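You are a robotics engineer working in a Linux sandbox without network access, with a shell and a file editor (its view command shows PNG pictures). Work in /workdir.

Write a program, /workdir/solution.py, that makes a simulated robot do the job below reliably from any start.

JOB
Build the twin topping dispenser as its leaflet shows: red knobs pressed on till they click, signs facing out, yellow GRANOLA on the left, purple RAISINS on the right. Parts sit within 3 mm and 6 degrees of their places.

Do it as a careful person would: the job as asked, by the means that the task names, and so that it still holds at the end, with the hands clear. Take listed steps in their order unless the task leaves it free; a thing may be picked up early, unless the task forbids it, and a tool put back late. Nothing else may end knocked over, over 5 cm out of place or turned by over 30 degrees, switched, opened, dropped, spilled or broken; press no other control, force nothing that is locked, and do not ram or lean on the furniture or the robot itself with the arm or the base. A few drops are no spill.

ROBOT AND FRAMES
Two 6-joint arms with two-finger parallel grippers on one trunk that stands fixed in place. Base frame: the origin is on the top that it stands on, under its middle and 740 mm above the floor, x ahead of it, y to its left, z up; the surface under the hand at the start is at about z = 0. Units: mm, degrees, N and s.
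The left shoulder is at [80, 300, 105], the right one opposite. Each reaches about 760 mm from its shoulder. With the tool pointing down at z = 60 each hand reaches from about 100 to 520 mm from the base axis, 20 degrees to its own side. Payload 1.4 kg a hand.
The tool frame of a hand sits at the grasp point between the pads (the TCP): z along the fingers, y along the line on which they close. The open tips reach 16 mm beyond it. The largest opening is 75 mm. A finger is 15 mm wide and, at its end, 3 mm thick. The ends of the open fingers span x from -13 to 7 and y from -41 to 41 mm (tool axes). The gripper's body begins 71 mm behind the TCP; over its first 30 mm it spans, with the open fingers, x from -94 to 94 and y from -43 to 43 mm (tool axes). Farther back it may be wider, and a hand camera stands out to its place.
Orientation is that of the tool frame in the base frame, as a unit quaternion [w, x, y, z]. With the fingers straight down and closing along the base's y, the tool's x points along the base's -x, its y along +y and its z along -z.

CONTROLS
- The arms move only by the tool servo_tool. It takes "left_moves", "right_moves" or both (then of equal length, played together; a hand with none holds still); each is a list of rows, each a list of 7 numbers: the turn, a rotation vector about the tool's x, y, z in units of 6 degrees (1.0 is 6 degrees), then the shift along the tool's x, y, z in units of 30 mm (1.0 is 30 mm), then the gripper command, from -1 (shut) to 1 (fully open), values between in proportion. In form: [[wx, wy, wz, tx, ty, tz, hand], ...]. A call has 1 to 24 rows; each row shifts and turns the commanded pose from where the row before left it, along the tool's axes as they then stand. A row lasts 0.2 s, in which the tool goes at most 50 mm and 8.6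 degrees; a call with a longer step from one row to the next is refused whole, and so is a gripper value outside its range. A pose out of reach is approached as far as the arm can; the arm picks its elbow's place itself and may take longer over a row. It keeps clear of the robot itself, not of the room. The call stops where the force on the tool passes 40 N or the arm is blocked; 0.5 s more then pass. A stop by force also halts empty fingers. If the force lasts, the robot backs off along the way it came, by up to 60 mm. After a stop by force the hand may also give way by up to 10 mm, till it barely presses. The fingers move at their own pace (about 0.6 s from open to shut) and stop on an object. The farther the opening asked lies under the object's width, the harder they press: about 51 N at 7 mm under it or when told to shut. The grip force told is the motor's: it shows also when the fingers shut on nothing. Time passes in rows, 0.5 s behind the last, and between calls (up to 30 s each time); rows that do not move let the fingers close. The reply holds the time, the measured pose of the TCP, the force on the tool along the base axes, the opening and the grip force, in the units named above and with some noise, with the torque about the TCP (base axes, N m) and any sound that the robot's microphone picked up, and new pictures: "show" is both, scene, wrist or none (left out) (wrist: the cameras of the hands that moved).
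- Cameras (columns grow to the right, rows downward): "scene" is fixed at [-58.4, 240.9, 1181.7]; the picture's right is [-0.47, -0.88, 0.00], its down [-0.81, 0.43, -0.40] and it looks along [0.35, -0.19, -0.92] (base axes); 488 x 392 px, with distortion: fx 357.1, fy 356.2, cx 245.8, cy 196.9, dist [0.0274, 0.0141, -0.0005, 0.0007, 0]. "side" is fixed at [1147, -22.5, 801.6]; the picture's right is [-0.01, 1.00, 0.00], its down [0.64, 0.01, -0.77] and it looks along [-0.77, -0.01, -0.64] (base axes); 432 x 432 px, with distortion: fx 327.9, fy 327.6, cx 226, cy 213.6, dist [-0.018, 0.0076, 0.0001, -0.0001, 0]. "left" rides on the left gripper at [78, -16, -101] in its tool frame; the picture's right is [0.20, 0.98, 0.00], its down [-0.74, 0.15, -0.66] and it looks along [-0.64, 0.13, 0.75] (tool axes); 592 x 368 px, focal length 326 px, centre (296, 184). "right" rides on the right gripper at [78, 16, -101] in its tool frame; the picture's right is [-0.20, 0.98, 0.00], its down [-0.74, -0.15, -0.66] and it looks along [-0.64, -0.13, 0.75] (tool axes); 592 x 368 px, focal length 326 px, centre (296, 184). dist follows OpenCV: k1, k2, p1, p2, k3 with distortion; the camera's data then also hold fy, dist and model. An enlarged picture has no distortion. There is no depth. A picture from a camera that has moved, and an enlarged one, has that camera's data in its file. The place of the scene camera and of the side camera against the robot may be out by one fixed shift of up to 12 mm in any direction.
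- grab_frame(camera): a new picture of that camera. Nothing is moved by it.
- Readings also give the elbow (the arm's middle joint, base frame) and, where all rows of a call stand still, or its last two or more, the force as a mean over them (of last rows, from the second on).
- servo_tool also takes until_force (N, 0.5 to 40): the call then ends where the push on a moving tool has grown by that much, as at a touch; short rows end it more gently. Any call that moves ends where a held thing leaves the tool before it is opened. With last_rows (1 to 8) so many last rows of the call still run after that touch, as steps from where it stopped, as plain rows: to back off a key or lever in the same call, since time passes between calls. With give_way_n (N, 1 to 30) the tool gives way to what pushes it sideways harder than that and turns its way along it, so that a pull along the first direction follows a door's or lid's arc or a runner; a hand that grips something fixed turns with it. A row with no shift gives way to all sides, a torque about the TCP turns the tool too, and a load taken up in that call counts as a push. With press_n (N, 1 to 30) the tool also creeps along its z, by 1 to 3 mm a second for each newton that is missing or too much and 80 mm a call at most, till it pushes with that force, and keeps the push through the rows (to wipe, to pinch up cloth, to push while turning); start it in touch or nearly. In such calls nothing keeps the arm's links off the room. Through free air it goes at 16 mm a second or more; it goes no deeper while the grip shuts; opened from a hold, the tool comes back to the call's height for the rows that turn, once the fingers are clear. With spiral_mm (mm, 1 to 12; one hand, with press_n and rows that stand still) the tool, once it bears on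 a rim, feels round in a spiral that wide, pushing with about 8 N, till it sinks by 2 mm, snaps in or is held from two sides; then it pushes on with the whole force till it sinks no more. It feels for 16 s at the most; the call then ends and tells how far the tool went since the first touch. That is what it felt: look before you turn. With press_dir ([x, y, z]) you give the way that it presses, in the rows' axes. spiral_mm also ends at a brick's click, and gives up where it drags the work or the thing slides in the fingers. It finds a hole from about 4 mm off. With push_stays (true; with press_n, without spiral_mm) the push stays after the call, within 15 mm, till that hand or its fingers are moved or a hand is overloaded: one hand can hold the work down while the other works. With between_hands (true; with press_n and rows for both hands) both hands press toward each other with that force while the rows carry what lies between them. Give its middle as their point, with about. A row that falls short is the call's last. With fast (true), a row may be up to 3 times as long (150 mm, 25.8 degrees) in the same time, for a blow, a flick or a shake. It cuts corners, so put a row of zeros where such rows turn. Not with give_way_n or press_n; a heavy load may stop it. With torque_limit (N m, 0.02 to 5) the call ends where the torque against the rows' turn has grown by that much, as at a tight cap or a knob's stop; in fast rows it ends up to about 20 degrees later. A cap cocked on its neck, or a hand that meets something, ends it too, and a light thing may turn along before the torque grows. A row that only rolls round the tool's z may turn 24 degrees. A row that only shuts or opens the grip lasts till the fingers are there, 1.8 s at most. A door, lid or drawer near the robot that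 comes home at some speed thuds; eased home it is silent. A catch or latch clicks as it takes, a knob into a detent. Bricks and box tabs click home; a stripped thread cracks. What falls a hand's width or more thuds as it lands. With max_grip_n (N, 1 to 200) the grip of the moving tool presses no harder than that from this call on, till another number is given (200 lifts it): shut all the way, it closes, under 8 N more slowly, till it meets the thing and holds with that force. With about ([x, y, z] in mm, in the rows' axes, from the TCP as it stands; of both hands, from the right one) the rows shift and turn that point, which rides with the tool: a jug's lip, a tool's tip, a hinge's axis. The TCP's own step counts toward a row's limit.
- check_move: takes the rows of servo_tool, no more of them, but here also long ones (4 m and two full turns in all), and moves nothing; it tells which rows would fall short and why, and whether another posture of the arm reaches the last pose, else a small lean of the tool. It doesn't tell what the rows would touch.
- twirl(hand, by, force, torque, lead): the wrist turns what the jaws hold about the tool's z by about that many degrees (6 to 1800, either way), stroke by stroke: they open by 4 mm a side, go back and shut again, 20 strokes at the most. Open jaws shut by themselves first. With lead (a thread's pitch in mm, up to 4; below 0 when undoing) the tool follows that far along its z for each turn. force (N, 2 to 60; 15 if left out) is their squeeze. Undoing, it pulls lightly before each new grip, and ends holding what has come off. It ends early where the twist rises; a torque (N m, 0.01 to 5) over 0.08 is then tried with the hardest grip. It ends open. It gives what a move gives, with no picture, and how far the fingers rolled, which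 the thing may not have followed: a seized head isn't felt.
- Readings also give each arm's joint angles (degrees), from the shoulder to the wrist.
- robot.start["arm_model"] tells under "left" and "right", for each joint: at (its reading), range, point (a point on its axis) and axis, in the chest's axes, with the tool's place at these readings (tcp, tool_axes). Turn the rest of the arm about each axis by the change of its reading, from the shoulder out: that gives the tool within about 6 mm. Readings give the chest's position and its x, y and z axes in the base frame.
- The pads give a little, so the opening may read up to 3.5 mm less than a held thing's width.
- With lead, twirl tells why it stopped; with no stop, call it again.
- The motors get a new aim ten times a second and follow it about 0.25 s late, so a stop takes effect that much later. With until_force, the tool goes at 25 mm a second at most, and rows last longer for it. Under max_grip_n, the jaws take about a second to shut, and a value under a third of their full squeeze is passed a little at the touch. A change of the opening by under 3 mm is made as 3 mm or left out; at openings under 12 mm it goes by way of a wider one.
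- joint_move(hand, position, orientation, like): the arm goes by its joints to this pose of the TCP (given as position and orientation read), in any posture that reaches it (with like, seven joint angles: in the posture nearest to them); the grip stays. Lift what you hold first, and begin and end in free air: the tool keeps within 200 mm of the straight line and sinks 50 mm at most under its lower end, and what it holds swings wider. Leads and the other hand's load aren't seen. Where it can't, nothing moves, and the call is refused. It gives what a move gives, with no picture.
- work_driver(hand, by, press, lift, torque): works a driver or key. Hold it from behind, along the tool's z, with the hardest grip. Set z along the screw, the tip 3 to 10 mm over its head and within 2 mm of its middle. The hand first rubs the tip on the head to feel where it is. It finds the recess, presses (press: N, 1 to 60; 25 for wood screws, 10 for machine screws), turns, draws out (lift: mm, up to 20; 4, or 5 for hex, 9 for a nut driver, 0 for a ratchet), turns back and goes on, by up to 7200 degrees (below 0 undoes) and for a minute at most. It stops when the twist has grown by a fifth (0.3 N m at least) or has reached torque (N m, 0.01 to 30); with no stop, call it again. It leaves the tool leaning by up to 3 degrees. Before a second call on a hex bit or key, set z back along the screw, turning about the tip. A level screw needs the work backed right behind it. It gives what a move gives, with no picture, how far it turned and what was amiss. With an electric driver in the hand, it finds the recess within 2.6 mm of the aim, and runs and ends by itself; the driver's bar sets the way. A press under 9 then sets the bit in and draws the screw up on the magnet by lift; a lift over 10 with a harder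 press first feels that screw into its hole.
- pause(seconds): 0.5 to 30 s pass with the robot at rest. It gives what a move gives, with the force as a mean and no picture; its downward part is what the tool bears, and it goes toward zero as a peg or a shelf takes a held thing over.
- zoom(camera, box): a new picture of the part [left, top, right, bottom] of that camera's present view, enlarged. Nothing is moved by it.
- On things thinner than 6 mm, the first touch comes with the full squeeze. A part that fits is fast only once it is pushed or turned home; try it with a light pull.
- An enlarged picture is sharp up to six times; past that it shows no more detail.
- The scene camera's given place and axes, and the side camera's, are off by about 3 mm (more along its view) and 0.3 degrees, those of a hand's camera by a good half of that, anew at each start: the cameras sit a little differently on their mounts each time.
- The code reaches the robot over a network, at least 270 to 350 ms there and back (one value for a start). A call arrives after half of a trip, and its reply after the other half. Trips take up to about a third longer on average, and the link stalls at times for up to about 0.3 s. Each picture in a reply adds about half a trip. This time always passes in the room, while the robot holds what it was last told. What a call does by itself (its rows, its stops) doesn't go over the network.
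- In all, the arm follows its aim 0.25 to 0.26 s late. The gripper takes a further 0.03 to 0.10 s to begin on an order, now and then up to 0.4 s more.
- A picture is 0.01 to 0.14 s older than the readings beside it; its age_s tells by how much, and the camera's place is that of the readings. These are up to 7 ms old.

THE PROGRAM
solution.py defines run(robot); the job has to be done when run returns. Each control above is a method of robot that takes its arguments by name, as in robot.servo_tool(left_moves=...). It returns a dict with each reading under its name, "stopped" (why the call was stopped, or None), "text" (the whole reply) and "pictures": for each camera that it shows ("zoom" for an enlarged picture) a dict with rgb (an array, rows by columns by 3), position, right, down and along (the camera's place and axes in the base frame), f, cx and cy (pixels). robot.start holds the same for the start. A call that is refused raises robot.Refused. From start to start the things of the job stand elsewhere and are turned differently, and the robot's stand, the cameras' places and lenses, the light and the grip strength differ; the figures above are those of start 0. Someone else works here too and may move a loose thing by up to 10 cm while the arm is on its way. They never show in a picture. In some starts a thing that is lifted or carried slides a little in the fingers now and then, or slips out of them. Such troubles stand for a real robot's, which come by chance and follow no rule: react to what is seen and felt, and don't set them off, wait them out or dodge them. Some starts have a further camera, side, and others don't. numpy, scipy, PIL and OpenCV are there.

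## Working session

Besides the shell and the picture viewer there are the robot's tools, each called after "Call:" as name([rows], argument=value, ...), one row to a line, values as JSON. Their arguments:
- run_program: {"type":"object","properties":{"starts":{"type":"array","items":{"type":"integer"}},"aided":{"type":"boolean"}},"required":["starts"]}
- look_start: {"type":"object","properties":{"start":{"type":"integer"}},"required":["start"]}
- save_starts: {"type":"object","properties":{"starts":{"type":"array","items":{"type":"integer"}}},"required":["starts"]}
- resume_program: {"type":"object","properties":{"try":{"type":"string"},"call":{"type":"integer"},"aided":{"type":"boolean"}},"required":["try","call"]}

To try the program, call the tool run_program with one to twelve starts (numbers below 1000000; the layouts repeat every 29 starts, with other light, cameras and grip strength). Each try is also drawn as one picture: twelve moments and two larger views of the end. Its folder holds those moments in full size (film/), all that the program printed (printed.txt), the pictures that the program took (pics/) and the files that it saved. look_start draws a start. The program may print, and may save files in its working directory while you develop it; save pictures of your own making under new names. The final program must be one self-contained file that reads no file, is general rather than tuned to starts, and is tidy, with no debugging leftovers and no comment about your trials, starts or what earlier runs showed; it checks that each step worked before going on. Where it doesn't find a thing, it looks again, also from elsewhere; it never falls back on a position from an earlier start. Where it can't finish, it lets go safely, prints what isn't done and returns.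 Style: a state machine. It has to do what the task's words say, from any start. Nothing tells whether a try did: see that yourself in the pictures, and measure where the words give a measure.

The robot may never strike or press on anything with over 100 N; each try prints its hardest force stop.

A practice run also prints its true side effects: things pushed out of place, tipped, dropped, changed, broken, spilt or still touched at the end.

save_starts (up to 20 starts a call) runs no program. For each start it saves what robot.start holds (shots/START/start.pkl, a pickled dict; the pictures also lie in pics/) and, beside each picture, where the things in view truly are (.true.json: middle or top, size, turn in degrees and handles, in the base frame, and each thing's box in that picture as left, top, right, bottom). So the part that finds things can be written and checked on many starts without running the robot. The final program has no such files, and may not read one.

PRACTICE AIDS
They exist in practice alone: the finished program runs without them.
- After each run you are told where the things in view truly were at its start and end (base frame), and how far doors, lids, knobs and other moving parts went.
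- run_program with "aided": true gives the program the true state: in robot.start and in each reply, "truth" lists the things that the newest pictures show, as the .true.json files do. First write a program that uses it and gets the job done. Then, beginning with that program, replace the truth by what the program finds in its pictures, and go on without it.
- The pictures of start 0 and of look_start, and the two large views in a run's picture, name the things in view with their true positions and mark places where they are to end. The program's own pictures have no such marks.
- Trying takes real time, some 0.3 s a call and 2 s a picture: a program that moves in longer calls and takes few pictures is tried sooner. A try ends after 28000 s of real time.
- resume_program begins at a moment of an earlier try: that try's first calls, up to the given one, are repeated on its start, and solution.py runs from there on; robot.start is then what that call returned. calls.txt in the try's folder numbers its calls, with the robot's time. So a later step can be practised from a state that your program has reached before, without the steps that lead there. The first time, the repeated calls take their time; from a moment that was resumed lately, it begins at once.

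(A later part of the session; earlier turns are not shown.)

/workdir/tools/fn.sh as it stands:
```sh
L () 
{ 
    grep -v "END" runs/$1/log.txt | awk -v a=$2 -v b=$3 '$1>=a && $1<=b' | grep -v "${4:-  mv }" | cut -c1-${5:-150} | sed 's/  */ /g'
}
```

```bash
cd /workdir; cat tools/harness.py
```

```text
# ---- development harness: logging, overlays, state pickles, resume
import io,os,sys,traceback
_LOG=open('log.txt','w',buffering=1);_T=[0.,0]
def log(*a): _LOG.write('%6.1f c%d '%tuple(_T)+' '.join(x if isinstance(x,str) else np.array2string(np.asarray(x,float),precision=1,suppress_small=True,floatmode='fixed') for x in a)+'\n')
_print=print
def print(*a): log('PRINT',' '.join(map(str,a)))
_call=Rig.call
class TimeUp(BaseException): pass
_reply=[None];_truth=[]
_lim=[1800.,time.time(),None]
def _call2(s,control,**k):
    if _lim[2] is None: _lim[2]=_T[0] if _T[0] else s.robot.start['t']
    if _T[0]-_lim[2]>_lim[0] or time.time()-_lim[1]>1.6*_lim[0]+200: raise TimeUp()
    r=_call(s,control,**k);_T[0]=r.get('t',_T[0]);_T[1]+=1;_reply[0]=r
    if r.get('truth'): _truth.append(r['truth']);del _truth[:-60]
    if r.get('stopped'): log('STOP',r['stopped'])
    if control=='servo_tool' and 'out of reach' in r['text'] or control=='check_move' and 'fall short: row' in r['text']: log('TEXT',' | '.join(l for l in r['text'].split('\n') if 'reach' in l or 'short' in l)[:400])
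    for w in('heard','slid','slip'):
        for l in r['text'].split('\n'):
            if w in l and not l.startswith('stopped'): log('HEARD',l[:200]);break
    if control=='servo_tool':
        for h,a in s.arms.items():
            if h+'_moves' in k: _last[h]=len(k[h+'_moves'])
    return r
_last={};Rig.call=_call2
def _lag(a):
    g=a.reading_at(a.goal);return np.r_[rotvec(g@inv(a.reading)),g[:3,3]-a.reading[:3,3]]
_moves=[];_play=Rig.play
def _play2(s,paths,**k):
    q0={a:a.q for a in paths};r=_play(s,paths,**k)
    for a,p in paths.items(): _moves.append((a.name,len(p),q0[a],a.goal,a.q,inverse(inv(a.shoulder)@a.aim),a.heading,a.trim,_lag(a),a.stray(),a.load is not None,_job[0].state.__name__ if _job[0] else ''))
    for a,p in paths.items(): log('   mv',a.name[0],'n%d'%len(p),'lag',_lag(a),'F',a.force,'gap %.1f'%a.gap)
    return r
Rig.play=_play2
_study=Sight.study;_n=[0];_job=[None]
def _study2(s,views,suspect=None):
    _n[0]+=1;names={id(c):n for n,c in s.rig.cameras.items()}
    data=[(names[id(v.camera)],cv2.imencode('.jpg',v.rgb,[1,97,cv2.IMWRITE_JPEG_SAMPLING_FACTOR,cv2.IMWRITE_JPEG_SAMPLING_FACTOR_444])[1],v.f,v.centre+.5) for v in views]
    _job[0].looked=(data,suspect);save_job(_job[0],'look%03d.pkl'%_n[0]);_job[0].looked=None
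    t0=time.process_time();L=suspect.local if suspect else None
    fit,ch=_study(s,views,suspect)
    if ch is not None: log("  CHANGE",twist(ch))
    log('  look%d'%_n[0],'+'.join(names[id(v.camera)][:2] for v in views),'%.1fs'%(time.process_time()-t0),*(['d',twist(inv(L)@suspect.local),'*%d/%.2f'%(fit.seen[suspect],fit.support[suspect])] if suspect else []),' '.join('%s %d/%.2f'%(t.kind.name[:3],fit.seen[t],fit.support[t]) for t in fit.things if fit.seen[t]>25 and t is not suspect and (fit.support[t]<.36 or t.kind.name=='stand')))
    return fit,ch
Sight.study=_study2
_pan=Rig.panorama
def _pan2(s,*a):
    v=_pan(s,*a)
    if not os.path.exists('pano.pkl') and _T[1]<30: pickle.dump(dict(pic=png(dict(rgb=v.rgb,f=v.f,cx=v.centre[0]+.5,cy=v.centre[1]+.5)),start=dict(s.robot.start),q={h:a.q for h,a in s.arms.items()}),open('pano.pkl','wb'))
    return v
Rig.panorama=_pan2
_note=Job.note
def _note2(s,e):
    if not isinstance(e,Setback): log('CRASH',traceback.format_exc()[-900:]);_conf['crashes']=_conf.get('crashes',0)+1
    if _conf.get('crashes',0)>2: raise TimeUp()
    _note(s,e)
Job.note=_note2
_miss=Job.miss
def _miss2(s,o):
    m=_miss(s,o);t=s.move.thing;P=t.kind.twin(s.place(o),t.pose);R=s.bench.stand.pose[:3,:3]
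    log('  miss',o,'%.2f'%m,np.r_[rotvec(t.pose@inv(P))@R,(t.pose-P)[:3,3]@R],true_rel(s,t) if _truth else '');return m
Job.miss=_miss2
def true_of(thing,back=4,within=40):
    for ts in _truth[::-1][:back]:
        c=[t for t in ts if TRUE_KIND.get(t['name'])==thing.kind.name and norm(t['centre']-thing.middle)<within]
        if c: return min(c,key=lambda t:norm(t['centre']-thing.middle))
def true_rel(job,thing):
    b=job.bench.base_of(thing.kind,job.station) or job.bench.stand;t,B=true_of(thing),true_of(b,20)
    if not t or not B: return 'T?'
    R=job.bench.stand.pose[:3,:3];d=((t['centre']-np.array(B['centre']))-(thing.middle-b.middle))@R
    return 'Terr %s tilt %s/%s yaw %.0f/%.0f'%(d.round(1),t['tilt'],B['tilt'],wrap(t['yaw']-yaw_of(thing.pose),90),wrap(B['yaw']-yaw_of(b.pose),90))
def true_seat(job,thing):
    t,S=true_of(thing),true_of(job.bench.stand,20)
    if not t or not S: return 'TRUE ?'
    T=flat(*S['centre'][:2],S['yaw']);N=T@shift(STATIONS[job.station if thing.station is None else thing.station],0,0)@thing.kind.seat
    return 'TRUE %s yaw %.0f tilt %.0f'%(((t['centre']-apply(N,thing.shape.middle))@T[:3,:3]).round(1),wrap(t['yaw']-S['yaw'],90),t['tilt'])
_judge=Job.judge
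def _judge2(s,thing):
    S=s.bench.seat(thing.kind,thing.station);log('PRINT',thing.kind.name,'%d:'%thing.station,twist(inv(S)@thing.kind.twin(thing.pose,S)),true_seat(s,thing) if _truth else '')
    return _judge(s,thing)
Job.judge=_judge2
_accept=Sight.accept
def _accept2(s,fit):
    new=[t for t in fit.things if not t.proven and fit.seen[t]>10]
    if new: log('  proof',' '.join('%s%s %d/%.2f'%(t.kind.name[:3],'' if not _truth or t.kind.name in('rack','leaflet') or true_of(t,60,15) else '?',fit.seen[t],fit.support[t]) for t in new))
    return _accept(s,fit)
Sight.accept=_accept2
_add=Sight.add
def _add2(s,kind,pose):
    _add(s,kind,pose);t=s.bench.things[-1];log('  ADD',kind.name,t.middle,'%.2f'%_worth.get(pose.tobytes(),0),'' if not _truth or kind.name in('rack','leaflet','knob') or true_of(t,60,25) else 'PHANTOM?')
Sight.add=_add2
_au=Sight.audit
def _au2(s,v,t):
    p=t.pose;_au(s,v,t)
    if apart(p,t.pose)[1]>45 or apart(p,t.pose)[0]>45: log('PRINT TURNED',t.kind.name,t.middle,t.votes-t.votes[0])
Sight.audit=_au2
_fs=Sight.follow_stand
def _fs2(s,fit):
    p=[t.pose for t in s.bench.all('stand')];r=_fs(s,fit)
    if r is not fit: log('  FOLLOW','%.2f>%.2f'%(fit.support[s.bench.stand],r.support[s.bench.stand]),apart(p[0],s.bench.stand.pose))
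    return r
Sight.follow_stand=_fs2
_cc=Sight.cross_check
def _cc2(s,v,t):
    p=t.middle;r=_cc(s,v,t)
    if r: log('  CROSS',t.kind.name,t.middle-p)
    return r
Sight.cross_check=_cc2
_rate=Sight.rate;_worth={}
def _rate2(s,*a):
    w,p=_rate(s,*a);_worth[p.tobytes()]=w
    if len(a)>4: log('  RATE',a[1].name,'%.2f'%w)
    return w,p
Sight.rate=_rate2
_forget=Sight.forget
def _forget2(s,t): log('  FORGET',t.kind.name,t.middle);_forget(s,t)
Sight.forget=_forget2
_letter=Sight.lettering
def _letter2(s,view,sign):
    r=_letter(s,view,sign);t=true_of(sign)
    log('  LETTER',str(r),'yaw %.0f true %s'%(yaw_of(sign.pose),t and t['yaw']));return r
Sight.lettering=_letter2
def save_job(job,path):
    class P(pickle.Pickler):
        def persistent_id(s,o):
            if o is job.rig.robot: return 'robot'
            if isinstance(o,Site): return 'N' if path.startswith('look') else None
            if isinstance(o,Kind): return 'K'+o.name
            if isinstance(o,Shape): return 'S'+next((n for n,k in job.bench.kinds.items() if k.shape is o),'')
            if isinstance(o,type) and o.__name__ in globals() and globals()[o.__name__] is o: return 'C'+o.__name__
            if o is job.bench.chart.distances: return 'N'
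            if o is job.bench.chart.cells:
                if _chart[0] is not o: _chart[:]=o,os.path.abspath('chart%d.npz'%_T[1]);np.savez_compressed(_chart[1],cells=o)
                return 'H'+_chart[1]
    job.sight.views,vs=[],job.sight.views;job.sight.overview,ov=None,job.sight.overview
    old=job.state;job.state=old.__name__ if old else None;tr=job.__dict__.pop('trouble',None)
    with open(path,'wb') as f: P(f).dump(job.__dict__ and (job,_T[1]))
    job.state=old;job.trouble=tr;job.sight.views=vs;job.sight.overview=ov
_chart=[None,None];_KF=[]
def load_job(robot,path):
    if not _KF: _KF.extend((make_kinds(),finger_shape()))
    K,F=_KF;ch=[]
    class U(pickle.Unpickler):
        def persistent_load(s,i):
            if i=='robot': return robot
            if i=='N': return None
            if i[0]=='H': ch.append(i[1:]);return None
            return K[i[1:]] if i[0]=='K' else globals()[i[1:]] if i[0]=='C' else K[i[1:]].shape if i[1:] else F
    job,n=U(open(path,'rb')).load();job.state=getattr(job,job.state) if job.state else None;_T[1]=n
    for k,v in dict(weight=0,presses=0,misreads=0,hold=None,mishaps=0,fumbles=0,blind_spots=[],reviews=0,snaps=np.inf).items(): job.__dict__.setdefault(k,v)
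    job.rig.__dict__.setdefault('snaps',0);job.sight.views=[];job.sight.overview=None;job.sight.__dict__.setdefault('phantoms',[])
    for t in job.bench.things+job.bench.lost: t.__dict__.setdefault('proven',True);t.__dict__.setdefault('votes',0);t.__dict__.setdefault('handled',True);t.__dict__.setdefault('looks',t.kind.looks);t.__dict__.setdefault('fell',False);t.__dict__.setdefault('tumbled',False);t.__dict__.setdefault('stuck',False);t.__dict__.setdefault('unread',t.kind.name in SIGNS)
    for a in job.rig.arms.values(): a.__dict__.setdefault('adrift',False)
    if not isinstance(job.bench.chart,Chart): job.bench.chart=Chart(job.rig.cameras['scene'])
    if ch:
        z=np.load(ch[0]);c=job.bench.chart
        if 'cells' in z: c.cells=z['cells'];_chart[:]=c.cells,ch[0]
        else:
            v=View(dict(rgb=np.zeros((8,8,3),np.uint8),f=float(z['f']),cx=z['c'][0]+.5,cy=z['c'][1]+.5),job.rig.cameras['scene'])
            grid=np.dstack([np.moveaxis(np.indices(c.SIZE),0,-1)*c.CELL+c.LOW,np.zeros(c.SIZE)]);c.cells=cv2.remap(np.uint8(np.where(z['d']>0,1,2)),np.float32(v.project(grid)[0]),None,cv2.INTER_NEAREST,borderValue=2)
            for a in job.rig.arms.values(): a.trim=np.zeros(6)
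        c.measure()
    return job
def _reduce(self,protocol): return _new,(type(self),),self.__dict__
def _new(c): return c.__new__(c)
def report(job):
    b=job.bench
    if not b.all('stand'): return
    for t in b.things:
        if t.station is not None:
            N=b.stand.pose@shift(STATIONS[t.station],0,0)@t.kind.seat;P=t.kind.twin(t.pose,N)
            log('END',t.kind.name,str(t.station),(P[:3,3]-N[:3,3])@b.stand.pose[:3,:3],'%.1f'%apart(P,N)[1])
def drive(job,until=lambda:False):
    while job.state and not until():
        m=job.move;name=job.state.__name__
        log('==',name,*([m.thing.kind.name,m.arm.name,'st %s'%job.station,'relay' if m.target.station is None else '','cost %.1f w %.0f'%(m.cost,m.width),m.way[0],m.way[-1]] if m and name not in('choose','survey','finish','search','read_signs','review','confirm') else []),'cpu %.0f'%time.process_time())
        if name in('choose','line_up','carry','release','brace','press','insert'): save_job(job,'job%d.pkl'%_T[1])
        if name=='choose' and job.open_seats() and job.open_seats()[0][0]==_conf.get('stop'): break
        job.step()
        if time.time()-_lim[1]>1.6*_lim[0]+200: raise TimeUp()
def truth(*names):
    for t in _reply[0].get('truth') or []:
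        if any(n in t['name'] for n in names): log('TRUTH',t['name'],t['centre'],'yaw %s tilt %s'%(t['yaw'],t['tilt']),*[k+str(v) for k,v in t.items() if k not in('name','centre','yaw','tilt','size','box','foot_top_z')])
def snap(job,name,cam,points=None):
    cv2.imwrite(name+'.png',job.rig.view(cam,points).rgb[...,::-1])
_conf={}
def run(robot):
    _conf.update(eval(open('/workdir/tools/conf.txt').read()));conf=_conf
    resume=conf.get('resume') if robot.start['t']>0 else None
    if isinstance(resume,list): resume=min(resume,key=lambda p:abs(p[0]-robot.start['t']))[1]
    globals()['STEPS']=tuple(s for s in STEPS if s[0] not in conf.get('skip',()))
    if robot.start.get('truth'): _truth.append(robot.start['truth'])
    job=load_job(robot,resume) if resume else Job(robot)
    _job[0]=job;_lim[:]=conf.get('tmax',1800),time.time(),robot.start['t'];_T[0]=robot.start['t'];_reply[0]=robot.start
    try:
        if 'experiment' in globals(): experiment(job)
        else: drive(job)
    except TimeUp:
        log('TIMEUP');_print('TIMEUP')
    except Exception:
        log('CRASH',traceback.format_exc());_print(traceback.format_exc()[-600:])
    pickle.dump(_moves,open('moves.pkl','wb'));save_job(job,'job_end.pkl');report(job)
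    log('RSS %d MB'%(__import__('resource').getrusage(0).ru_maxrss/1024))
    _print('placed',sum(t.station is not None for t in job.bench.things),'cpu %.0f'%time.process_time(),'calls',_T[1])
```

```bash
cd /workdir; . tools/fn.sh; L 037_start60 655 780 "look\|proof" 150 | head -90
```

```text
 656.0 c427 mv r n1 lag [ 0.0 -0.2 0.0 0.4 0.3 -0.5] F [ 0.1 -0.5 -1.4] gap 24.3
 657.2 c428 mv r n2 lag [ 0.0 -0.2 0.0 0.5 0.2 -0.8] F [ 5.0 -0.1 1.9] gap 24.3
 657.2 c428 == release wheel right st 1 cost 2.4 w 26 [ 0.0 0.0 44.0] [0.0 0.0 3.0] cpu 65
 658.3 c429 mv r n1 lag [ 0.0 -0.0 -0.1 0.3 -0.3 -0.1] F [0.3 0.1 0.8] gap 34.2
 660.1 c430 mv r n5 lag [ 0.0 0.1 0.1 -0.5 0.5 -0.4] F [-2.4 0.0 -1.1] gap 34.2
 660.1 c430 == inspect wheel right st 1 cost 2.4 w 26 [ 0.0 0.0 44.0] [0.0 0.0 3.0] cpu 65
 660.1 c433 CHANGE [ 1.2 13.4 0.5 -0.4 -0.2 1.0]
 660.1 c433 PRINT wheel 1: [ 0.0 0.0 0.3 0.8 -1.4 -0.6] TRUE [ 1. -1.9 -0.6] yaw 0 tilt 90
 660.1 c433 == choose cpu 66
 660.1 c435 == approach wheel right st 0 cost 5.2 w 44 [ 0.0 0.0 44.0] [0.0 0.0 3.0] cpu 66
 666.2 c436 mv r n11 lag [-0.2 0.0 -0.0 0.2 1.8 -1.2] F [-1.9 0.7 -1.3] gap 62.2
 670.2 c438 mv r n13 lag [-0.1 0.7 0.4 -1.6 -0.2 -3.2] F [-2.8 -0.5 0.0] gap 62.2
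 671.2 c439 mv r n1 lag [ 0.0 -0.2 -0.0 0.2 0.0 0.1] F [-4.7 -1.6 -0.8] gap 62.2
 671.2 c440 == grasp wheel right st 0 cost 5.2 w 44 [ 0.0 0.0 44.0] [0.0 0.0 3.0] cpu 67
 673.2 c441 mv r n3 lag [ 0.4 -0.3 -0.1 1.0 -0.5 3.1] F [1.1 0.0 1.2] gap 62.2
 675.0 c442 mv r n4 lag [ 0.2 -0.3 -0.1 0.5 -0.5 0.5] F [5.4 1.1 2.4] gap 62.2
 676.5 c443 mv r n1 lag [-0.1 -0.3 0.1 0.4 0.3 1.2] F [1.6 0.1 0.4] gap 47.8
 678.1 c444 mv r n4 lag [-0.0 -0.3 -0.3 1.5 -0.9 2.3] F [ 0.0 -0.3 -1.3] gap 47.8
 678.1 c444 == carry wheel right st 0 cost 5.2 w 49 [ 0.0 0.0 44.0] [0.0 0.0 3.0] cpu 67
 680.9 c447 mv r n5 lag [ 0.3 -0.9 -0.3 0.4 -0.2 2.0] F [2.5 1.1 0.0] gap 47.8
 684.5 c449 mv r n11 lag [ 0.2 0.1 0.0 0.3 -1.3 2.2] F [1.7 0.0 1.3] gap 47.8
 684.5 c449 == line_up wheel right st 0 cost 3.8 w 49 [ 0.0 0.0 44.0] [0.0 0.0 3.0] cpu 67
 685.7 c450 mv r n1 lag [-0.1 -0.1 0.0 0.3 -0.6 1.2] F [-1.9 -0.8 -2.1] gap 47.8
 685.7 c453 miss [ 0.0 0.0 44.0] 1.04 [ 0.1 0.0 0.2 -0.1 -1.4 0.5] Terr [-0.1 0.8 0.3] tilt 90/0 yaw -0/0
 685.7 c453 == line_up wheel right st 0 cost 3.8 w 49 [ 0.0 0.0 44.0] [0.0 0.0 3.0] cpu 68
 689.5 c454 mv r n5 lag [-0.1 -0.2 0.1 0.7 0.1 1.7] F [0.9 1.6 1.9] gap 47.8
 690.5 c455 mv r n1 lag [ 0.3 -0.1 -0.2 0.5 -0.1 -0.6] F [-1.2 -1.2 -1.0] gap 47.8
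 691.5 c456 mv r n1 lag [-0.2 0.4 0.1 -1.1 -0.5 -0.2] F [1.5 0.2 1.0] gap 47.8
 691.5 c459 miss [ 0.0 0.0 19.5] 0.45 [ 0.2 0.0 0.0 -0.7 0.5 0.1] Terr [0.3 0.9 0.2] tilt 90/0 yaw -0/0
 691.5 c459 == insert wheel right st 0 cost 3.8 w 49 [ 0.0 0.0 44.0] [0.0 0.0 3.0] cpu 68
 695.0 c460 mv r n4 lag [ 0.1 0.1 -0.0 -0.6 -0.6 -0.1] F [1.0 0.7 0.8] gap 47.8
 696.2 c461 mv r n2 lag [-0.1 0.2 -0.1 -0.3 -0.9 0.3] F [-3.2 -0.3 -2.3] gap 47.8
 696.2 c461 == release wheel right st 0 cost 3.8 w 49 [ 0.0 0.0 44.0] [0.0 0.0 3.0] cpu 68
 697.8 c462 mv r n1 lag [-0.1 -0.1 0.2 -0.2 0.4 0.2] F [-0.8 -0.2 0.1] gap 58.9
 699.7 c463 mv r n5 lag [0.2 0.2 0.2 0.3 0.2 0.7] F [-2.7 -0.2 -3.0] gap 58.9
 699.7 c463 == inspect wheel right st 0 cost 3.8 w 49 [ 0.0 0.0 44.0] [0.0 0.0 3.0] cpu 68
 699.7 c466 CHANGE [-0.2 -4.5 -1.2 1.2 0.1 -0.6]
 699.7 c466 PRINT wheel 0: [-0.0 -0.0 0.1 -1.0 0.9 -0.4] TRUE [-1.6 1.8 -0.6] yaw 0 tilt 90
 699.7 c466 == choose cpu 69
 699.7 c468 == approach knob right st 0 cost 0.9 w 41 [ 0.0 -32.0 0.0] [ 0.0 -4.0 0.0] cpu 84
 722.8 c469 mv r n22 lag [-0.3 0.2 -0.1 -0.1 -0.7 1.3] F [ 2.7 -2.5 2.2] gap 58.9
 727.1 c473 mv r n10 lag [-0.2 -0.2 0.1 0.4 0.1 0.7] F [-0.5 0.4 0.3] gap 58.9
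 727.1 c474 == grasp knob right st 0 cost 0.9 w 41 [ 0.0 -32.0 0.0] [ 0.0 -4.0 0.0] cpu 85
 729.0 c475 mv r n3 lag [-0.1 0.1 0.2 -0.2 -0.6 1.2] F [-0.5 -0.7 1.7] gap 58.9
 730.8 c476 mv r n4 lag [ 0.0 0.2 0.1 -0.7 -1.5 0.4] F [0.4 0.6 2.0] gap 58.9
 731.8 c477 mv r n1 lag [ 0.0 0.2 0.1 -0.8 0.7 0.2] F [-0.8 1.5 0.2] gap 58.9
 732.8 c478 mv r n1 lag [-0.4 -0.1 0.2 1.3 -2.2 0.8] F [ 0.8 -0.8 -1.2] gap 58.9
 734.3 c479 mv r n1 lag [-0.1 -0.1 -0.2 -0.2 0.2 -0.4] F [-0.4 -0.1 0.5] gap 41.0
 735.9 c480 mv r n4 lag [-0.2 -0.2 -0.0 -0.1 -0.4 -0.2] F [ 0.1 -0.3 -1.8] gap 41.0
 735.9 c480 == carry knob right st 0 cost 0.9 w 42 [ 0.0 -32.0 0.0] [ 0.0 -4.0 0.0] cpu 85
 738.9 c483 mv l n6 lag [-0.2 0.2 -0.1 1.8 -1.6 0.6] F [ 1.0 -0.6 2.2] gap 68.2
 752.5 c486 mv r n53 lag [-0.6 0.8 0.3 -0.6 -0.8 -3.8] F [-0.8 3.3 2.4] gap 41.0
 753.6 c487 mv r n1 lag [ 0.6 -0.2 0.1 -0.5 0.2 2.0] F [-2.2 -0.7 -1.9] gap 41.0
 753.6 c488 CHANGE [ 0.0 -1.0 0.3 0.6 -0.0 1.7]
 757.8 c491 mv r n8 lag [-0.1 -0.0 0.1 -0.7 -0.3 -0.2] F [-0.3 1.1 0.3] gap 41.0
 757.8 c491 == line_up knob right st 0 cost 0.3 w 42 [ 0.0 -32.0 0.0] [ 0.0 -4.0 0.0] cpu 86
 759.1 c492 mv r n2 lag [ 0.2 0.1 0.3 -0.8 1.1 1.6] F [ 0.0 -0.4 0.5] gap 41.0
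 759.1 c495 miss [ 0.0 -32.0 0.0] 1.30 [-0.2 -0.0 0.2 1.6 0.7 -1.6] T?
 759.1 c495 == line_up knob right st 0 cost 0.3 w 42 [ 0.0 -32.0 0.0] [ 0.0 -4.0 0.0] cpu 86
 762.5 c496 mv r n4 lag [ 0.3 -0.3 0.1 -0.5 0.5 2.5] F [-1.7 0.0 -2.1] gap 41.0
 763.5 c497 mv r n1 lag [ 0.1 -0.0 0.0 0.2 -0.1 0.3] F [ 0.3 -0.5 -0.5] gap 41.0
 763.5 c500 miss [ 0.0 -18.0 0.0] 0.81 [-0.1 -0.0 -0.2 1.0 0.7 0.0] T?
 766.3 c501 mv r n1 lag [-0.2 0.1 0.2 -0.5 -0.1 -0.0] F [0.2 1.8 1.3] gap 41.0
 766.3 c504 miss [ 0.0 -18.0 0.0] 0.52 [-0.0 0.0 -0.1 -0.1 0.1 0.7] T?
 766.3 c504 == insert knob right st 0 cost 0.3 w 42 [ 0.0 -32.0 0.0] [ 0.0 -4.0 0.0] cpu 88
 769.8 c505 mv r n4 lag [-0.2 -0.0 0.3 0.3 0.9 0.8] F [-0.6 0.5 0.8] gap 41.0
 770.8 c506 mv r n1 lag [-0.0 -0.1 -0.3 -0.5 0.4 0.1] F [ 0.6 0.2 -2.2] gap 41.0
 772.2 c507 mv r n3 lag [-0.0 -0.1 -0.4 -0.2 0.3 -0.1] F [-0.5 2.8 0.8] gap 41.0
 772.2 c507 == brace knob right st 0 cost 0.3 w 42 [ 0.0 -32.0 0.0] [ 0.0 -4.0 0.0] cpu 88
 776.2 c509 mv l n14 lag [ 0.1 0.0 0.1 0.7 0.4 -1.4] F [ 1.8 -1.3 0.9] gap 0.0
 778.7 c511 mv l n5 lag [-0.2 0.1 -0.3 0.1 -0.3 -1.5] F [0.0 0.8 2.3] gap 0.0
```

```bash
cd /workdir; . tools/fn.sh; L 037_start60 780 905 "look\|proof" 130 | head -90
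```

```text
 781.2 c513 mv l n7 lag [ 6.2 5.4 2.3 -7.4 11.6 -39.5] F [-0.3 0.7 9.1] gap 0.0
 784.1 c515 mv l n9 lag [ 15.6 12.1 4.7 -23.8 34.4 -89.3] F [-0.7 0.3 17.9] gap 0.0
 786.7 c517 mv l n7 lag [ 22.2 15.9 6.0 -41.2 52.4 -116.6] F [-1.1 0.1 23.7] gap 0.0
 786.7 c517 == press knob right st 0 cost 0.3 w 42 [ 0.0 -32.0 0.0] [ 0.0 -4.0 0.0] cpu 88
 788.4 c519 mv r n3 lag [-0.5 -0.4 -0.9 0.6 -3.4 -0.7] F [-2.9 -0.8 0.4] gap 41.0
 790.4 c521 mv r n4 lag [ -2.0 -1.2 -3.2 6.8 -11.3 -2.9] F [-7.8 1.3 5.4] gap 41.0
 792.1 c523 mv r n3 lag [ -2.8 -1.8 -4.2 10.1 -15.1 -3.1] F [-9.9 1.2 6.5] gap 41.0
 793.6 c525 mv r n2 lag [ -3.3 -2.1 -5.1 12.0 -18.7 -3.9] F [-16.1 2.3 9.5] gap 41.0
 795.3 c527 mv r n3 lag [ -3.9 -2.9 -6.1 13.9 -23.4 -2.9] F [-15.3 1.3 8.6] gap 41.0
 798.8 c529 mv r n12 lag [ -4.8 -3.1 -7.3 15.9 -27.3 -6.2] F [-18.3 3.7 11.6] gap 41.0
 802.1 c531 mv r n11 lag [ -5.3 -3.5 -8.1 17.4 -30.7 -6.8] F [-21.4 2.6 12.3] gap 41.0
 805.4 c533 mv r n11 lag [ -6.1 -3.9 -9.0 19.2 -35.2 -8.1] F [-20.1 4.4 11.9] gap 41.0
 808.7 c535 mv r n11 lag [ -7.2 -4.1 -10.0 20.7 -39.2 -8.9] F [-21.4 1.6 13.5] gap 41.0
 812.0 c537 mv r n11 lag [ -7.7 -4.6 -10.9 22.8 -42.0 -9.3] F [-22.4 2.8 14.0] gap 41.0
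 814.3 c538 mv r n7 lag [ 0.0 -0.2 -0.2 0.2 -0.6 0.1] F [ 0.8 -0.7 -1.8] gap 41.0
 817.4 c539 mv l n11 lag [ 0.3 0.3 0.3 -1.3 -0.0 -1.7] F [-3.6 1.5 -1.0] gap 0.0
 819.2 c540 mv l n5 lag [-0.3 -0.4 -0.1 -0.9 -0.5 1.9] F [-0.6 -0.1 -0.1] gap 0.0
 822.7 c544 mv r n4 lag [-0.7 2.2 1.5 -7.8 -1.0 -7.3] F [ 3.5 2.3 -0.6] gap 41.0
 822.7 c544 == carry knob right st 0 cost 0.3 w 42 [ 0.0 -32.0 0.0] [ 0.0 -4.0 0.0] cpu 89
 828.3 c547 mv l n18 lag [-0.2 0.3 -0.1 -1.9 0.7 0.8] F [0.4 0.4 1.4] gap 0.0
 828.3 c547 == line_up knob right st 0 cost 0.3 w 42 [ 0.0 -32.0 0.0] [ 0.0 -4.0 0.0] cpu 89
 829.3 c548 mv r n1 lag [-1.0 2.2 1.4 -7.5 -0.6 -7.9] F [2.1 0.9 1.1] gap 41.0
 829.3 c548 == withdraw knob right st 0 cost 0.3 w 42 [ 0.0 -32.0 0.0] [ 0.0 -4.0 0.0] cpu 89
 830.3 c549 mv r n1 lag [-1.0 2.5 1.6 -7.4 -0.7 -7.8] F [ 2.4 -0.6 0.7] gap 41.0
 830.3 c549 == line_up knob right st 0 cost 0.3 w 42 [ 0.0 -32.0 0.0] [ 0.0 -4.0 0.0] cpu 89
 831.3 c550 mv r n1 lag [-0.9 2.4 1.5 -7.3 -0.8 -7.8] F [3.3 0.1 0.8] gap 41.0
 831.3 c550 == withdraw knob right st 0 cost 0.3 w 42 [ 0.0 -32.0 0.0] [ 0.0 -4.0 0.0] cpu 89
 832.3 c551 mv r n1 lag [-0.8 2.3 1.4 -7.4 -0.6 -7.8] F [1.9 0.9 1.3] gap 41.0
 832.3 c551 == line_up knob right st 0 cost 0.3 w 42 [ 0.0 -32.0 0.0] [ 0.0 -4.0 0.0] cpu 89
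 833.4 c552 mv r n1 lag [-0.9 2.3 1.2 -7.5 -1.1 -7.7] F [1.4 0.9 0.5] gap 41.0
 833.4 c552 == withdraw knob right st 0 cost 0.3 w 42 [ 0.0 -32.0 0.0] [ 0.0 -4.0 0.0] cpu 89
 834.4 c553 mv r n1 lag [-0.9 2.4 1.4 -7.5 -0.4 -7.9] F [1.1 0.6 0.9] gap 41.0
 834.4 c553 == line_up knob right st 0 cost 0.3 w 42 [ 0.0 -32.0 0.0] [ 0.0 -4.0 0.0] cpu 89
 835.4 c554 mv r n1 lag [-0.8 2.6 1.5 -7.7 0.0 -7.9] F [ 3.1 -0.6 2.0] gap 41.0
 835.4 c554 == withdraw knob right st 0 cost 0.3 w 42 [ 0.0 -32.0 0.0] [ 0.0 -4.0 0.0] cpu 89
 836.4 c555 mv r n1 lag [-0.9 2.5 1.5 -7.6 -0.8 -7.5] F [1.8 0.5 0.9] gap 41.0
 836.4 c555 == line_up knob right st 0 cost 0.3 w 42 [ 0.0 -32.0 0.0] [ 0.0 -4.0 0.0] cpu 89
 837.4 c556 mv r n1 lag [-0.6 2.2 1.5 -7.7 -0.4 -6.1] F [ 2.6 -1.4 -1.0] gap 41.0
 837.4 c556 == withdraw knob right st 0 cost 0.3 w 42 [ 0.0 -32.0 0.0] [ 0.0 -4.0 0.0] cpu 89
 838.5 c557 mv r n1 lag [-1.1 2.4 1.5 -7.6 -1.0 -7.6] F [2.2 1.7 2.1] gap 41.0
 838.5 c557 == line_up knob right st 0 cost 0.3 w 42 [ 0.0 -32.0 0.0] [ 0.0 -4.0 0.0] cpu 89
 839.5 c558 mv r n1 lag [-1.3 2.5 1.5 -7.2 -1.4 -8.8] F [2.9 1.4 1.8] gap 41.0
 839.5 c558 == withdraw knob right st 0 cost 0.3 w 42 [ 0.0 -32.0 0.0] [ 0.0 -4.0 0.0] cpu 89
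 840.6 c559 mv r n1 lag [-1.0 2.3 1.6 -7.7 -0.8 -8.0] F [ 1.8 -3.5 -2.0] gap 41.0
 840.6 c559 == line_up knob right st 0 cost 0.3 w 42 [ 0.0 -32.0 0.0] [ 0.0 -4.0 0.0] cpu 89
 841.6 c560 mv r n1 lag [-1.4 2.2 1.5 -7.6 -1.7 -8.1] F [2.2 3.1 2.1] gap 41.0
 841.6 c560 == withdraw knob right st 0 cost 0.3 w 42 [ 0.0 -32.0 0.0] [ 0.0 -4.0 0.0] cpu 89
 842.6 c561 mv r n1 lag [-1.3 2.3 1.5 -7.5 -0.7 -7.6] F [ 1.8 -1.4 -0.1] gap 41.0
 842.6 c561 == line_up knob right st 0 cost 0.3 w 42 [ 0.0 -32.0 0.0] [ 0.0 -4.0 0.0] cpu 89
 843.6 c562 mv r n1 lag [-0.6 2.3 1.6 -7.8 0.1 -6.9] F [ 3.5 -3.2 -1.2] gap 41.0
 843.6 c562 == withdraw knob right st 0 cost 0.3 w 42 [ 0.0 -32.0 0.0] [ 0.0 -4.0 0.0] cpu 89
 844.6 c563 mv r n1 lag [-0.7 2.3 1.3 -7.1 -0.4 -7.7] F [2.2 0.6 1.5] gap 41.0
 844.6 c563 == line_up knob right st 0 cost 0.3 w 42 [ 0.0 -32.0 0.0] [ 0.0 -4.0 0.0] cpu 89
 845.7 c564 mv r n1 lag [-1.0 2.2 1.3 -6.8 -0.7 -6.4] F [ 2.3 -0.9 -1.4] gap 41.0
 845.7 c564 == withdraw knob right st 0 cost 0.3 w 42 [ 0.0 -32.0 0.0] [ 0.0 -4.0 0.0] cpu 89
 846.7 c565 mv r n1 lag [-1.0 2.3 1.4 -7.1 -0.5 -8.1] F [ 3.4 -1.7 2.9] gap 41.0
 846.7 c565 == line_up knob right st 0 cost 0.3 w 42 [ 0.0 -32.0 0.0] [ 0.0 -4.0 0.0] cpu 89
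 847.7 c566 mv r n1 lag [-1.1 2.4 1.4 -7.2 -1.0 -8.9] F [ 0.7 -1.6 -0.6] gap 41.0
 847.7 c566 == withdraw knob right st 0 cost 0.3 w 42 [ 0.0 -32.0 0.0] [ 0.0 -4.0 0.0] cpu 89
 848.8 c567 mv r n1 lag [-0.7 2.3 1.5 -7.6 -0.9 -7.3] F [2.5 1.0 2.5] gap 41.0
 848.8 c567 PRINT withdraw: the knob doesn't go in
 848.8 c567 == recover knob right st 0 cost 0.3 w 42 [ 0.0 -32.0 0.0] [ 0.0 -4.0 0.0] cpu 89
 849.8 c568 mv r n1 lag [ 0.1 0.3 0.2 -0.6 -0.3 -0.5] F [ 1.3 -1.3 -0.6] gap 41.0
 851.8 c569 mv r n6 lag [-0.9 1.7 0.9 -5.4 -0.6 -5.1] F [ 2.2 -1.1 0.1] gap 41.0
 851.8 c569 == survey cpu 89
 861.4 c571 mv l n40 lag [-0.4 -0.1 0.2 1.5 1.3 0.1] F [-1.5 1.5 4.9] gap 0.0
 870.8 c573 mv r n37 lag [-0.3 0.2 -0.1 0.1 0.1 2.0] F [-1.1 0.4 -1.3] gap 41.0
 870.8 c582 == carry knob right st 0 cost 0.3 w 42 [ 0.0 -32.0 0.0] [ 0.0 -4.0 0.0] cpu 91
 870.8 c583 CHANGE [-3.4 -5.3 0.0 2.3 -1.2 0.3]
 887.0 c587 mv l n40 lag [-0.0 -0.3 -0.0 0.1 -1.6 0.3] F [-4.6 1.7 -4.8] gap 0.0
 895.8 c589 mv r n34 lag [ 0.7 -0.0 -0.0 -0.2 -0.6 0.8] F [0.4 1.7 2.0] gap 41.0
 899.0 c591 mv r n9 lag [ -2.6 6.4 0.4 -12.1 -7.5 -22.0] F [-1.2 1.1 6.6] gap 41.0
 899.0 c591 PRINT carry: the right arm is held back
 899.0 c591 == recover knob right st 0 cost 0.4 w 42 [ 0.0 -32.0 0.0] [ 0.0 -4.0 0.0] cpu 92
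 900.0 c592 mv r n1 lag [-0.0 1.1 0.3 -2.7 -0.4 -0.9] F [-1.0 -2.5 -0.7] gap 41.0
 902.3 c593 mv r n7 lag [ 0.1 0.2 0.2 -0.9 1.2 -1.5] F [-2.0 -0.2 0.4] gap 41.0
 902.3 c593 == survey cpu 92
```

```bash
cd /workdir; for d in runs/03[5-7]_start*; do awk -v d=$d '/== press/{p=1;h=0} p&&/HEARD/{h=1} p&&/==/&&!/== press/{ if(!h) print d, prev, $3,$4; p=0} /mv /{prev=$0}' $d/log.txt | sed 's/  */ /g'| cut -c1-170; done
```

```text
runs/035_start59 1078.5 c716 mv l n1 lag [-0.2 -0.0 -0.0 -0.4 -0.7 0.7] F [ 1.0 -0.1 -0.5] gap 40.8 == brace
runs/035_start59 1102.8 c737 mv l n1 lag [0.1 0.0 0.7 0.2 3.7 2.2] F [6.3 4.1 6.2] gap 40.8 == brace
runs/035_start59 1104.8 c739 mv l n1 lag [ 0.1 -0.1 0.6 0.1 3.7 2.0] F [5.4 2.2 6.5] gap 40.8 == withdraw
runs/036_start88 817.7 c584 mv r n5 lag [ -5.6 6.7 1.9 -13.6 -16.3 -35.3] F [ 0.9 1.0 -0.6] gap 0.0 == recover
runs/036_start88 1039.7 c714 mv l n1 lag [-0.5 -0.0 -0.0 0.1 0.9 5.7] F [-3.0 5.2 -1.2] gap 40.6 == brace
runs/036_start88 1099.1 c760 mv l n1 lag [-0.3 0.1 0.1 0.1 -0.6 0.5] F [-0.9 1.1 0.2] gap 40.5 == brace
runs/036_start88 1144.2 c793 mv r n5 lag [ 0.0 0.0 0.3 0.4 0.6 -0.4] F [-0.4 -0.4 -0.8] gap 0.0 == withdraw
runs/037_start47 952.0 c659 mv r n4 lag [-0.5 -0.1 0.2 0.5 -0.3 -1.3] F [-0.4 1.9 0.9] gap 40.3 == carry
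runs/037_start60 822.7 c544 mv r n4 lag [-0.7 2.2 1.5 -7.8 -1.0 -7.3] F [ 3.5 2.3 -0.6] gap 41.0 == carry
```

```bash
cd /workdir; sed -n 290,515p src/h_plan.py
```

```text
        self.out = unit(ways[0, -3] - ways[0, -2])
        self.lenience = 3.0 * (np.arange(len(holds)) == 0) * thing.carried
        poses, widths, costs = (np.array(c) for c in zip(*holds))
        twin, way, hold = np.indices((len(kind.symmetry), len(ways), len(holds))).reshape(3, -1)
        tools = self.pose @ kind.symmetry[twin] @ poses[hold]
        self.shoving = plan_push(bench, thing, station, 17).cost if self.own_ways and kind.name == "pan" else 0
        extra = 0.5 * costs[hold] + np.array([self.way_cost(w) for w in ways])[way]
        total = np.array([self.rate(arm, tools, widths[hold], ways[way], hold, extra) for arm in bench.rig.arms.values()])
        total = total.reshape(2, -1, len(holds))
        self.cost, best = total.min(1), total.argmin(1)
        self.twin, self.way = kind.symmetry[best // len(ways)], best % len(ways)

    def way_cost(self, way):
        """A high release costs a little and a short one a push; the load has to pass the loose things and start in free air."""
        if not self.own_ways:
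            return 0.0
        balls = carry(np.array([moved(self.pose, o) for o in np.linspace(way[0], way[1], 5)]), skin_balls(self.thing.shape))
        loose = [t for t in self.others if t.parent is None and t is not self.bench.stand]
        gap = min(thing_gaps(balls, loose).min(), thing_gaps(balls[0], self.others).min() + 4,
                  ball_gaps(balls, FURNITURE).min())
        push = 4 + min(self.shoving, 60) if norm(way[-1, :2]) > 8 else 0
        return 0.08 * way[-1, 2] + push + (max(15 - gap, 0) / 8) ** 2 if gap > 4 else np.inf

    def rate(self, arm, tools, widths, ways, holds, extra):
        bench, held = self.bench, moved(tools, ways[:, -1])
        index = np.flatnonzero((tools[:, 2, 2] < 0.3) & np.isfinite(extra))
        index = index[leeway(arm.solve(held[index])) > 2]
        away, offsets = backward(tools[index], self.out), ways[index]
        stops = [moved(held[index], d * away) for d in (0, 12, STAND_OFF)] \
            + [moved(tools[index], offset) for offset in (offsets[:, 0], offsets[:, :2].mean(1), offsets[:, 1], offsets[:, -1])]
        q = arm.solve(np.stack(stops, 1))
        least = leeway(q).min(1)
        sight = apply(inv(arm.mount), (self.pose[:3, 3] - tools[index, :3, 3])[:, None] @ tools[index, :3, :3])[:, 0]
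        cost = extra[index] + (np.maximum(16 - least, 0) / 9) ** 2 + (q[:, 0, 5] / 130) ** 2 + (q[:, 0, 4] / 110) ** 2 \
            + 2 * ramp(np.abs(sight[:, 1]) / sight[:, 2].clip(1), 0.4, 0.8) ** 2
        if self.own_ways and self.thing.kind.name == "knob":
            led = q[:, 0] + arm.bend(q[:, 0], self.pose[:3, 3]) @ bench.stand.pose[:3, :3] @ (26 * THRUST)
            cost += (np.maximum(np.maximum(led - HIGH, LOW - led).max(1), 0) / 7) ** 2 \
                + 5 * ramp(-bench.body_gaps(arm, arm.balls(led, 0.0)), -15, 20)
        for failed in (posture for who, posture in bench.taboo if who is arm):
            cost += 6 * np.exp(-((q - failed) ** 2).sum(-1).min(1) / 15 ** 2)
        opening = np.where(np.arange(len(stops)) < 3, spare(widths[index], self.station is not None)[:, None],
                           np.where(widths[index] > 0, widths[index], NARROWEST)[:, None])
        keep = least > 2
        for part in (slice(0, 1), slice(1, None)):
            if part.start:
                keep &= best_few(np.where(keep, cost, np.inf), holds[index], 6)
            index, q, cost, opening = index[keep], q[keep], cost[keep], opening[keep]
            balls = arm.balls(q[:, part], opening[:, part])
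            slack = np.minimum(balls[..., 3], 12) / 2
            gap = (thing_gaps(balls, self.others) - slack).min((1, 2), initial=99)
            gap = np.minimum(gap, bench.body_gaps(arm, balls).min(1) - 3)
            floor = (balls[..., 2] - balls[..., 3] - slack).min((1, 2), initial=99)
            own = balls[:, :3 - part.start, :-LINK_COUNT]
            local = apply(inv(self.pose), own[..., :3] - ways[index, -1, None, None])
            fits = (self.thing.shape.distance(local) - own[..., 3]).min((1, 2), initial=99) > 0.7
            cost += 0.7 * (np.maximum(8 - gap, 0) / 5) ** 2
            for what, most, start in (("taken", 3, -8), ("bulky", 9, 0)):
                cost += most * ramp(-bench.chart.gaps(balls, what).min((1, 2), initial=99), start, 30)
            lenience = self.lenience[holds[index]]
            keep = (gap + lenience > 0.5) & (floor + lenience > -0.5) & (fits | (lenience > 0))
        total = np.full(len(tools), np.inf)
        total[index[keep]] = cost[keep]
        return total


def best_few(cost, groups, count):
    """Which costs are among the lowest few of their group."""
    order = np.lexsort((cost, groups))
    rank = np.arange(len(order)) - np.searchsorted(groups[order], groups[order])
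    return (rank < count)[np.argsort(order)]


class Move:
    """One arm takes a thing with one hold at one site and leaves it at another."""

    def __init__(self, cost, source, target, side, number, holds):
        self.cost, self.thing, self.target = cost, target.thing, target
        self.arm = list(target.bench.rig.arms.values())[side]
        self.hold, self.width = holds[number][:2]
        self.twin = target.twin[side, number]
        self.way = target.ways[target.way[side, number]]
        if target.own_ways:
            self.twin = self.thing.kind.lean @ self.twin
        if source is not None:
            self.hold, self.twin = source.twin[side, number] @ self.hold, self.twin @ inv(source.twin[side, number])


RELAY_COST = 4.0


def plan_push(bench, thing, station, short):
    """The move in which a hand pushes a pan home."""
    holds, start = thing.kind.pushes, -short - 6
    way = np.array([(0, start, 20), (0, start, 0), (0, start / 2, 0), (0, 0, 0)])
    site = Site(bench, thing, holds, station=station, ways=way[None])
    return Move(site.cost.min(), None, site, *np.unravel_index(site.cost.argmin(), site.cost.shape), holds)


def attitudes_down():
    return np.array([around @ turn(Y, 180 - lean) @ roll for lean in range(5, 78, 12)
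                     for around in turns(Z, 18) for roll in turns(Z, 12)])


def plan_drop(bench, arm):
    """A tool pose in which the load, however it hangs, is as upright as may be and just above a free spot."""
    load, attitudes = arm.load, attitudes_down()
    hang = attitudes @ load.local
    bottom = carry(hang, skin_balls(load.shape))[..., 2].min(1)
    hand = carry(attitudes, arm.hand_balls(arm.gap + 12))
    lowest = np.minimum((hand[..., 2] - hand[..., 3]).min(1) - 2, bottom)
    middles = hang[:, :2, :3] @ load.shape.middle + hang[:, :2, 3]
    tools = np.concatenate([moved(attitudes, np.c_[spot - middles, 2 - lowest]) for spot in bench.free_spots(load)])
    cost = np.resize(0.3 * (bottom - lowest) - 10 * hang[:, 2, 2], len(tools))
    q = arm.solve(np.stack([tools, moved(tools, STAND_OFF * Z)], 1))
    order = np.argsort(cost)
    order = order[leeway(q[order]).min(1) > 5][:300]
    order = order[bench.room(arm, q[order, 1]) > 12]
    if not len(order):
        raise Setback(f"there is no place for the {load.kind.name}")
    return tools[order[0]]


def plan_brace(bench, pusher, posture, station):
    """Tool poses, fingertips and forces with which one arm can hold the stand down while the other presses a knob,
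    the best first."""
    arm, knob = bench.rig.arms[OTHER[pusher.name]], bench.seat(bench.kinds["knob"], station)[:3, 3]
    lead = pusher.bend(posture, knob) @ bench.stand.pose[:3, :3] @ THRUST
    busy = pusher.balls(posture + np.outer((0, 18, 36), lead), 40.0).reshape(-1, 4)
    spots = np.array([(x, y, 85) for x in (-116, 0, 116) for y in (-22, 10, 42)] + [(x, -68, 9) for x in (-120, 0, 120)], float)
    worth = (1 - 0.55 * ramp(np.abs(spots[:, 0] - 1.5 * STATIONS[station]), 0, 230)) * (1 - 0.3 * ramp(spots[:, 1], 0, 50))
    attitudes = attitudes_down()
    fingers = carry(attitudes, arm.hand_balls(0.0)[:2 * len(FINGER_BALLS)])
    lowest = fingers[np.arange(len(fingers)), np.argmin(fingers[..., 2] - fingers[..., 3], axis=1)]
    spot, attitude = np.indices((len(spots), len(attitudes))).reshape(2, -1)
    tips = apply(bench.stand.pose, spots)[spot]
    tools = moved(attitudes[attitude], tips - lowest[attitude, :3] + lowest[attitude, 3:] * Z)
    q = arm.solve(np.stack([moved(tools, 9 * Z), moved(tools, STAND_OFF * Z)], 1))
    index = np.flatnonzero(leeway(q).min(1) > 4)
    bend = -arm.bend(q[index, 0], tips[index])[..., 2]
    force = np.minimum(22 / np.abs(bend).max(1), 25)
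    led = q[index, 0] + 1.4 * force[:, None] * bend
    cost = (np.maximum(10 - leeway(led), 0) / 6) ** 2 + (q[index, 0, 5] / 130) ** 2 - worth[spot[index]] * force / 4
    order = np.argsort(cost)
    order = order[(cost[order] < -0.5) & (leeway(led[order]) > 1)]
    for part in np.array_split(order, len(order) // 40 + 1):
        for postures in (led, q[index, 0], q[index, 1]):
            balls = arm.balls(postures[part], 0.0)[:, ::2]
            gaps = ball_gaps(balls, busy[::2]) + 40 * (np.linalg.norm(balls[..., :3] - arm.shoulder[:3, 3], axis=2) < 120)
            part = part[gaps.min(1, initial=99) > 28]
        part = part[np.all(bench.own_room(arm, arm.balls(q[index[part]], 0.0)) > (6.5, 10), axis=1)]
        part = part[bench.body_gaps(arm, arm.balls(led[part], 0.0)) > 0]
        if len(part):
            yield tools[index[part[0]]], tips[index[part[0]]], force[part[0]]


def plan_move(bench, thing, station, carrier=None, width=None, patience=6.0):
    """The first move that brings the thing to its seat, by way of the table if it has to be taken anew.
    With no station, the move that puts it on a free spot."""
    holds = thing.kind.holds if carrier is None else [(inv(thing.local), width, 0.0)]
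    source = Site(bench, thing, holds, thing.pose) if carrier is None else None
    taking = source.cost if source else np.array([[0 if arm is carrier else np.inf] for arm in bench.rig.arms.values()])

    def best_move(target, rest):
        total = taking + target.cost[:, :len(taking.T)] + rest
        return Move(total.min(), source, target, *np.unravel_index(total.argmin(), total.shape), holds)

    def spots():
        return [Site(bench, thing, holds, flat(x, y, yaw) @ rest) for x, y in bench.free_spots(thing)
                for rest in (thing.kind.rests if thing.tumbled else thing.kind.perches) for period in [thing.kind.period(rest)]
                for yaw in np.arange(0, period - 1, 45 if period > 180 else 30)]

    if station is None:
        return min((best_move(site, 0) for site in spots()), key=lambda move: move.cost)
    seat = Site(bench, thing, holds, station=station)
    direct, unbraced = best_move(seat, 0), np.zeros((2, 1))
    if thing.kind.name == "knob" and np.isfinite(direct.cost):
        if not next(plan_brace(bench, direct.arm, direct.arm.solve(seat.pose @ direct.twin @ direct.hold), station), None):
            unbraced[list(SIDE).index(direct.arm.name)] = 2 * RELAY_COST
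            direct = best_move(seat, unbraced)
    penalty = RELAY_COST * (1 + thing.relays + (thing.kind.name in SIGNS))
    if direct.cost < patience + penalty - RELAY_COST or np.isinf(taking).all():
        return direct
    if carrier is not None:
        holds = holds + thing.kind.holds
        seat = Site(bench, thing, holds, station=station)
    relays = spots()
    costs = np.array([site.cost.ravel() for site in relays])
    rest = (costs + (seat.cost + unbraced).ravel()).min(1) + penalty
    hops = np.array([(costs + row).min(1) for row in costs]) + penalty
    for _ in range(2):
        rest = np.minimum(rest, (hops + rest).min(1))
    return min([direct] + [best_move(site, value) for site, value in zip(relays, rest)], key=lambda move: move.cost)


def plan_rescue(bench):
    """A move for a sign or cover that the hoppers, once in their seats, would shut off from both hands; or None."""
    def cost(thing):
        return Site(bench, thing, thing.kind.holds, thing.pose).cost.min()

    hoppers, bench.busy = bench.all("hopper"), bench.stand.middle[None]
    for thing in [t for name in (*SIGNS, "cover") for t in bench.all(name) if t.parent is None and not t.relays]:
        with bench.supposing(hoppers[0], 0), bench.supposing(hoppers[-1], 1):
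            later = cost(thing)
        if later > 2 * RELAY_COST:
            move = plan_move(bench, thing, None)
            if move.cost < later - RELAY_COST:
                return move
    bench.busy = np.zeros((0, 3))
    return None


def plan_clearing(bench, plan, cost, thing, station):
    """A move that takes away the loose part which makes a plan cost so much, or None."""
    bench.busy = np.array([thing.middle, apply(bench.seat(thing.kind, station), thing.shape.middle)])
    options = []
    loose = [t for t in bench.things if t.parent is None or t.kind.name == "cover" and thing.parent is not None]
    for blocker in [t for t in loose if t is not thing and t.kind.holds and t.relays < 3]:
        if np.linalg.norm(bench.busy - blocker.middle, axis=1).min() < 150 + blocker.shape.radius:
            things, bench.things = bench.things, [t for t in bench.things if t is not blocker]
            eased, bench.things = plan().cost, things
            if eased + 2 * RELAY_COST < cost:
                move = plan_move(bench, blocker, None)
                options.append((eased + move.cost + 2 * RELAY_COST, move))
    total, move = min(options, key=lambda pair: pair[0], default=(np.inf, None))
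    return move if total < cost else None
```

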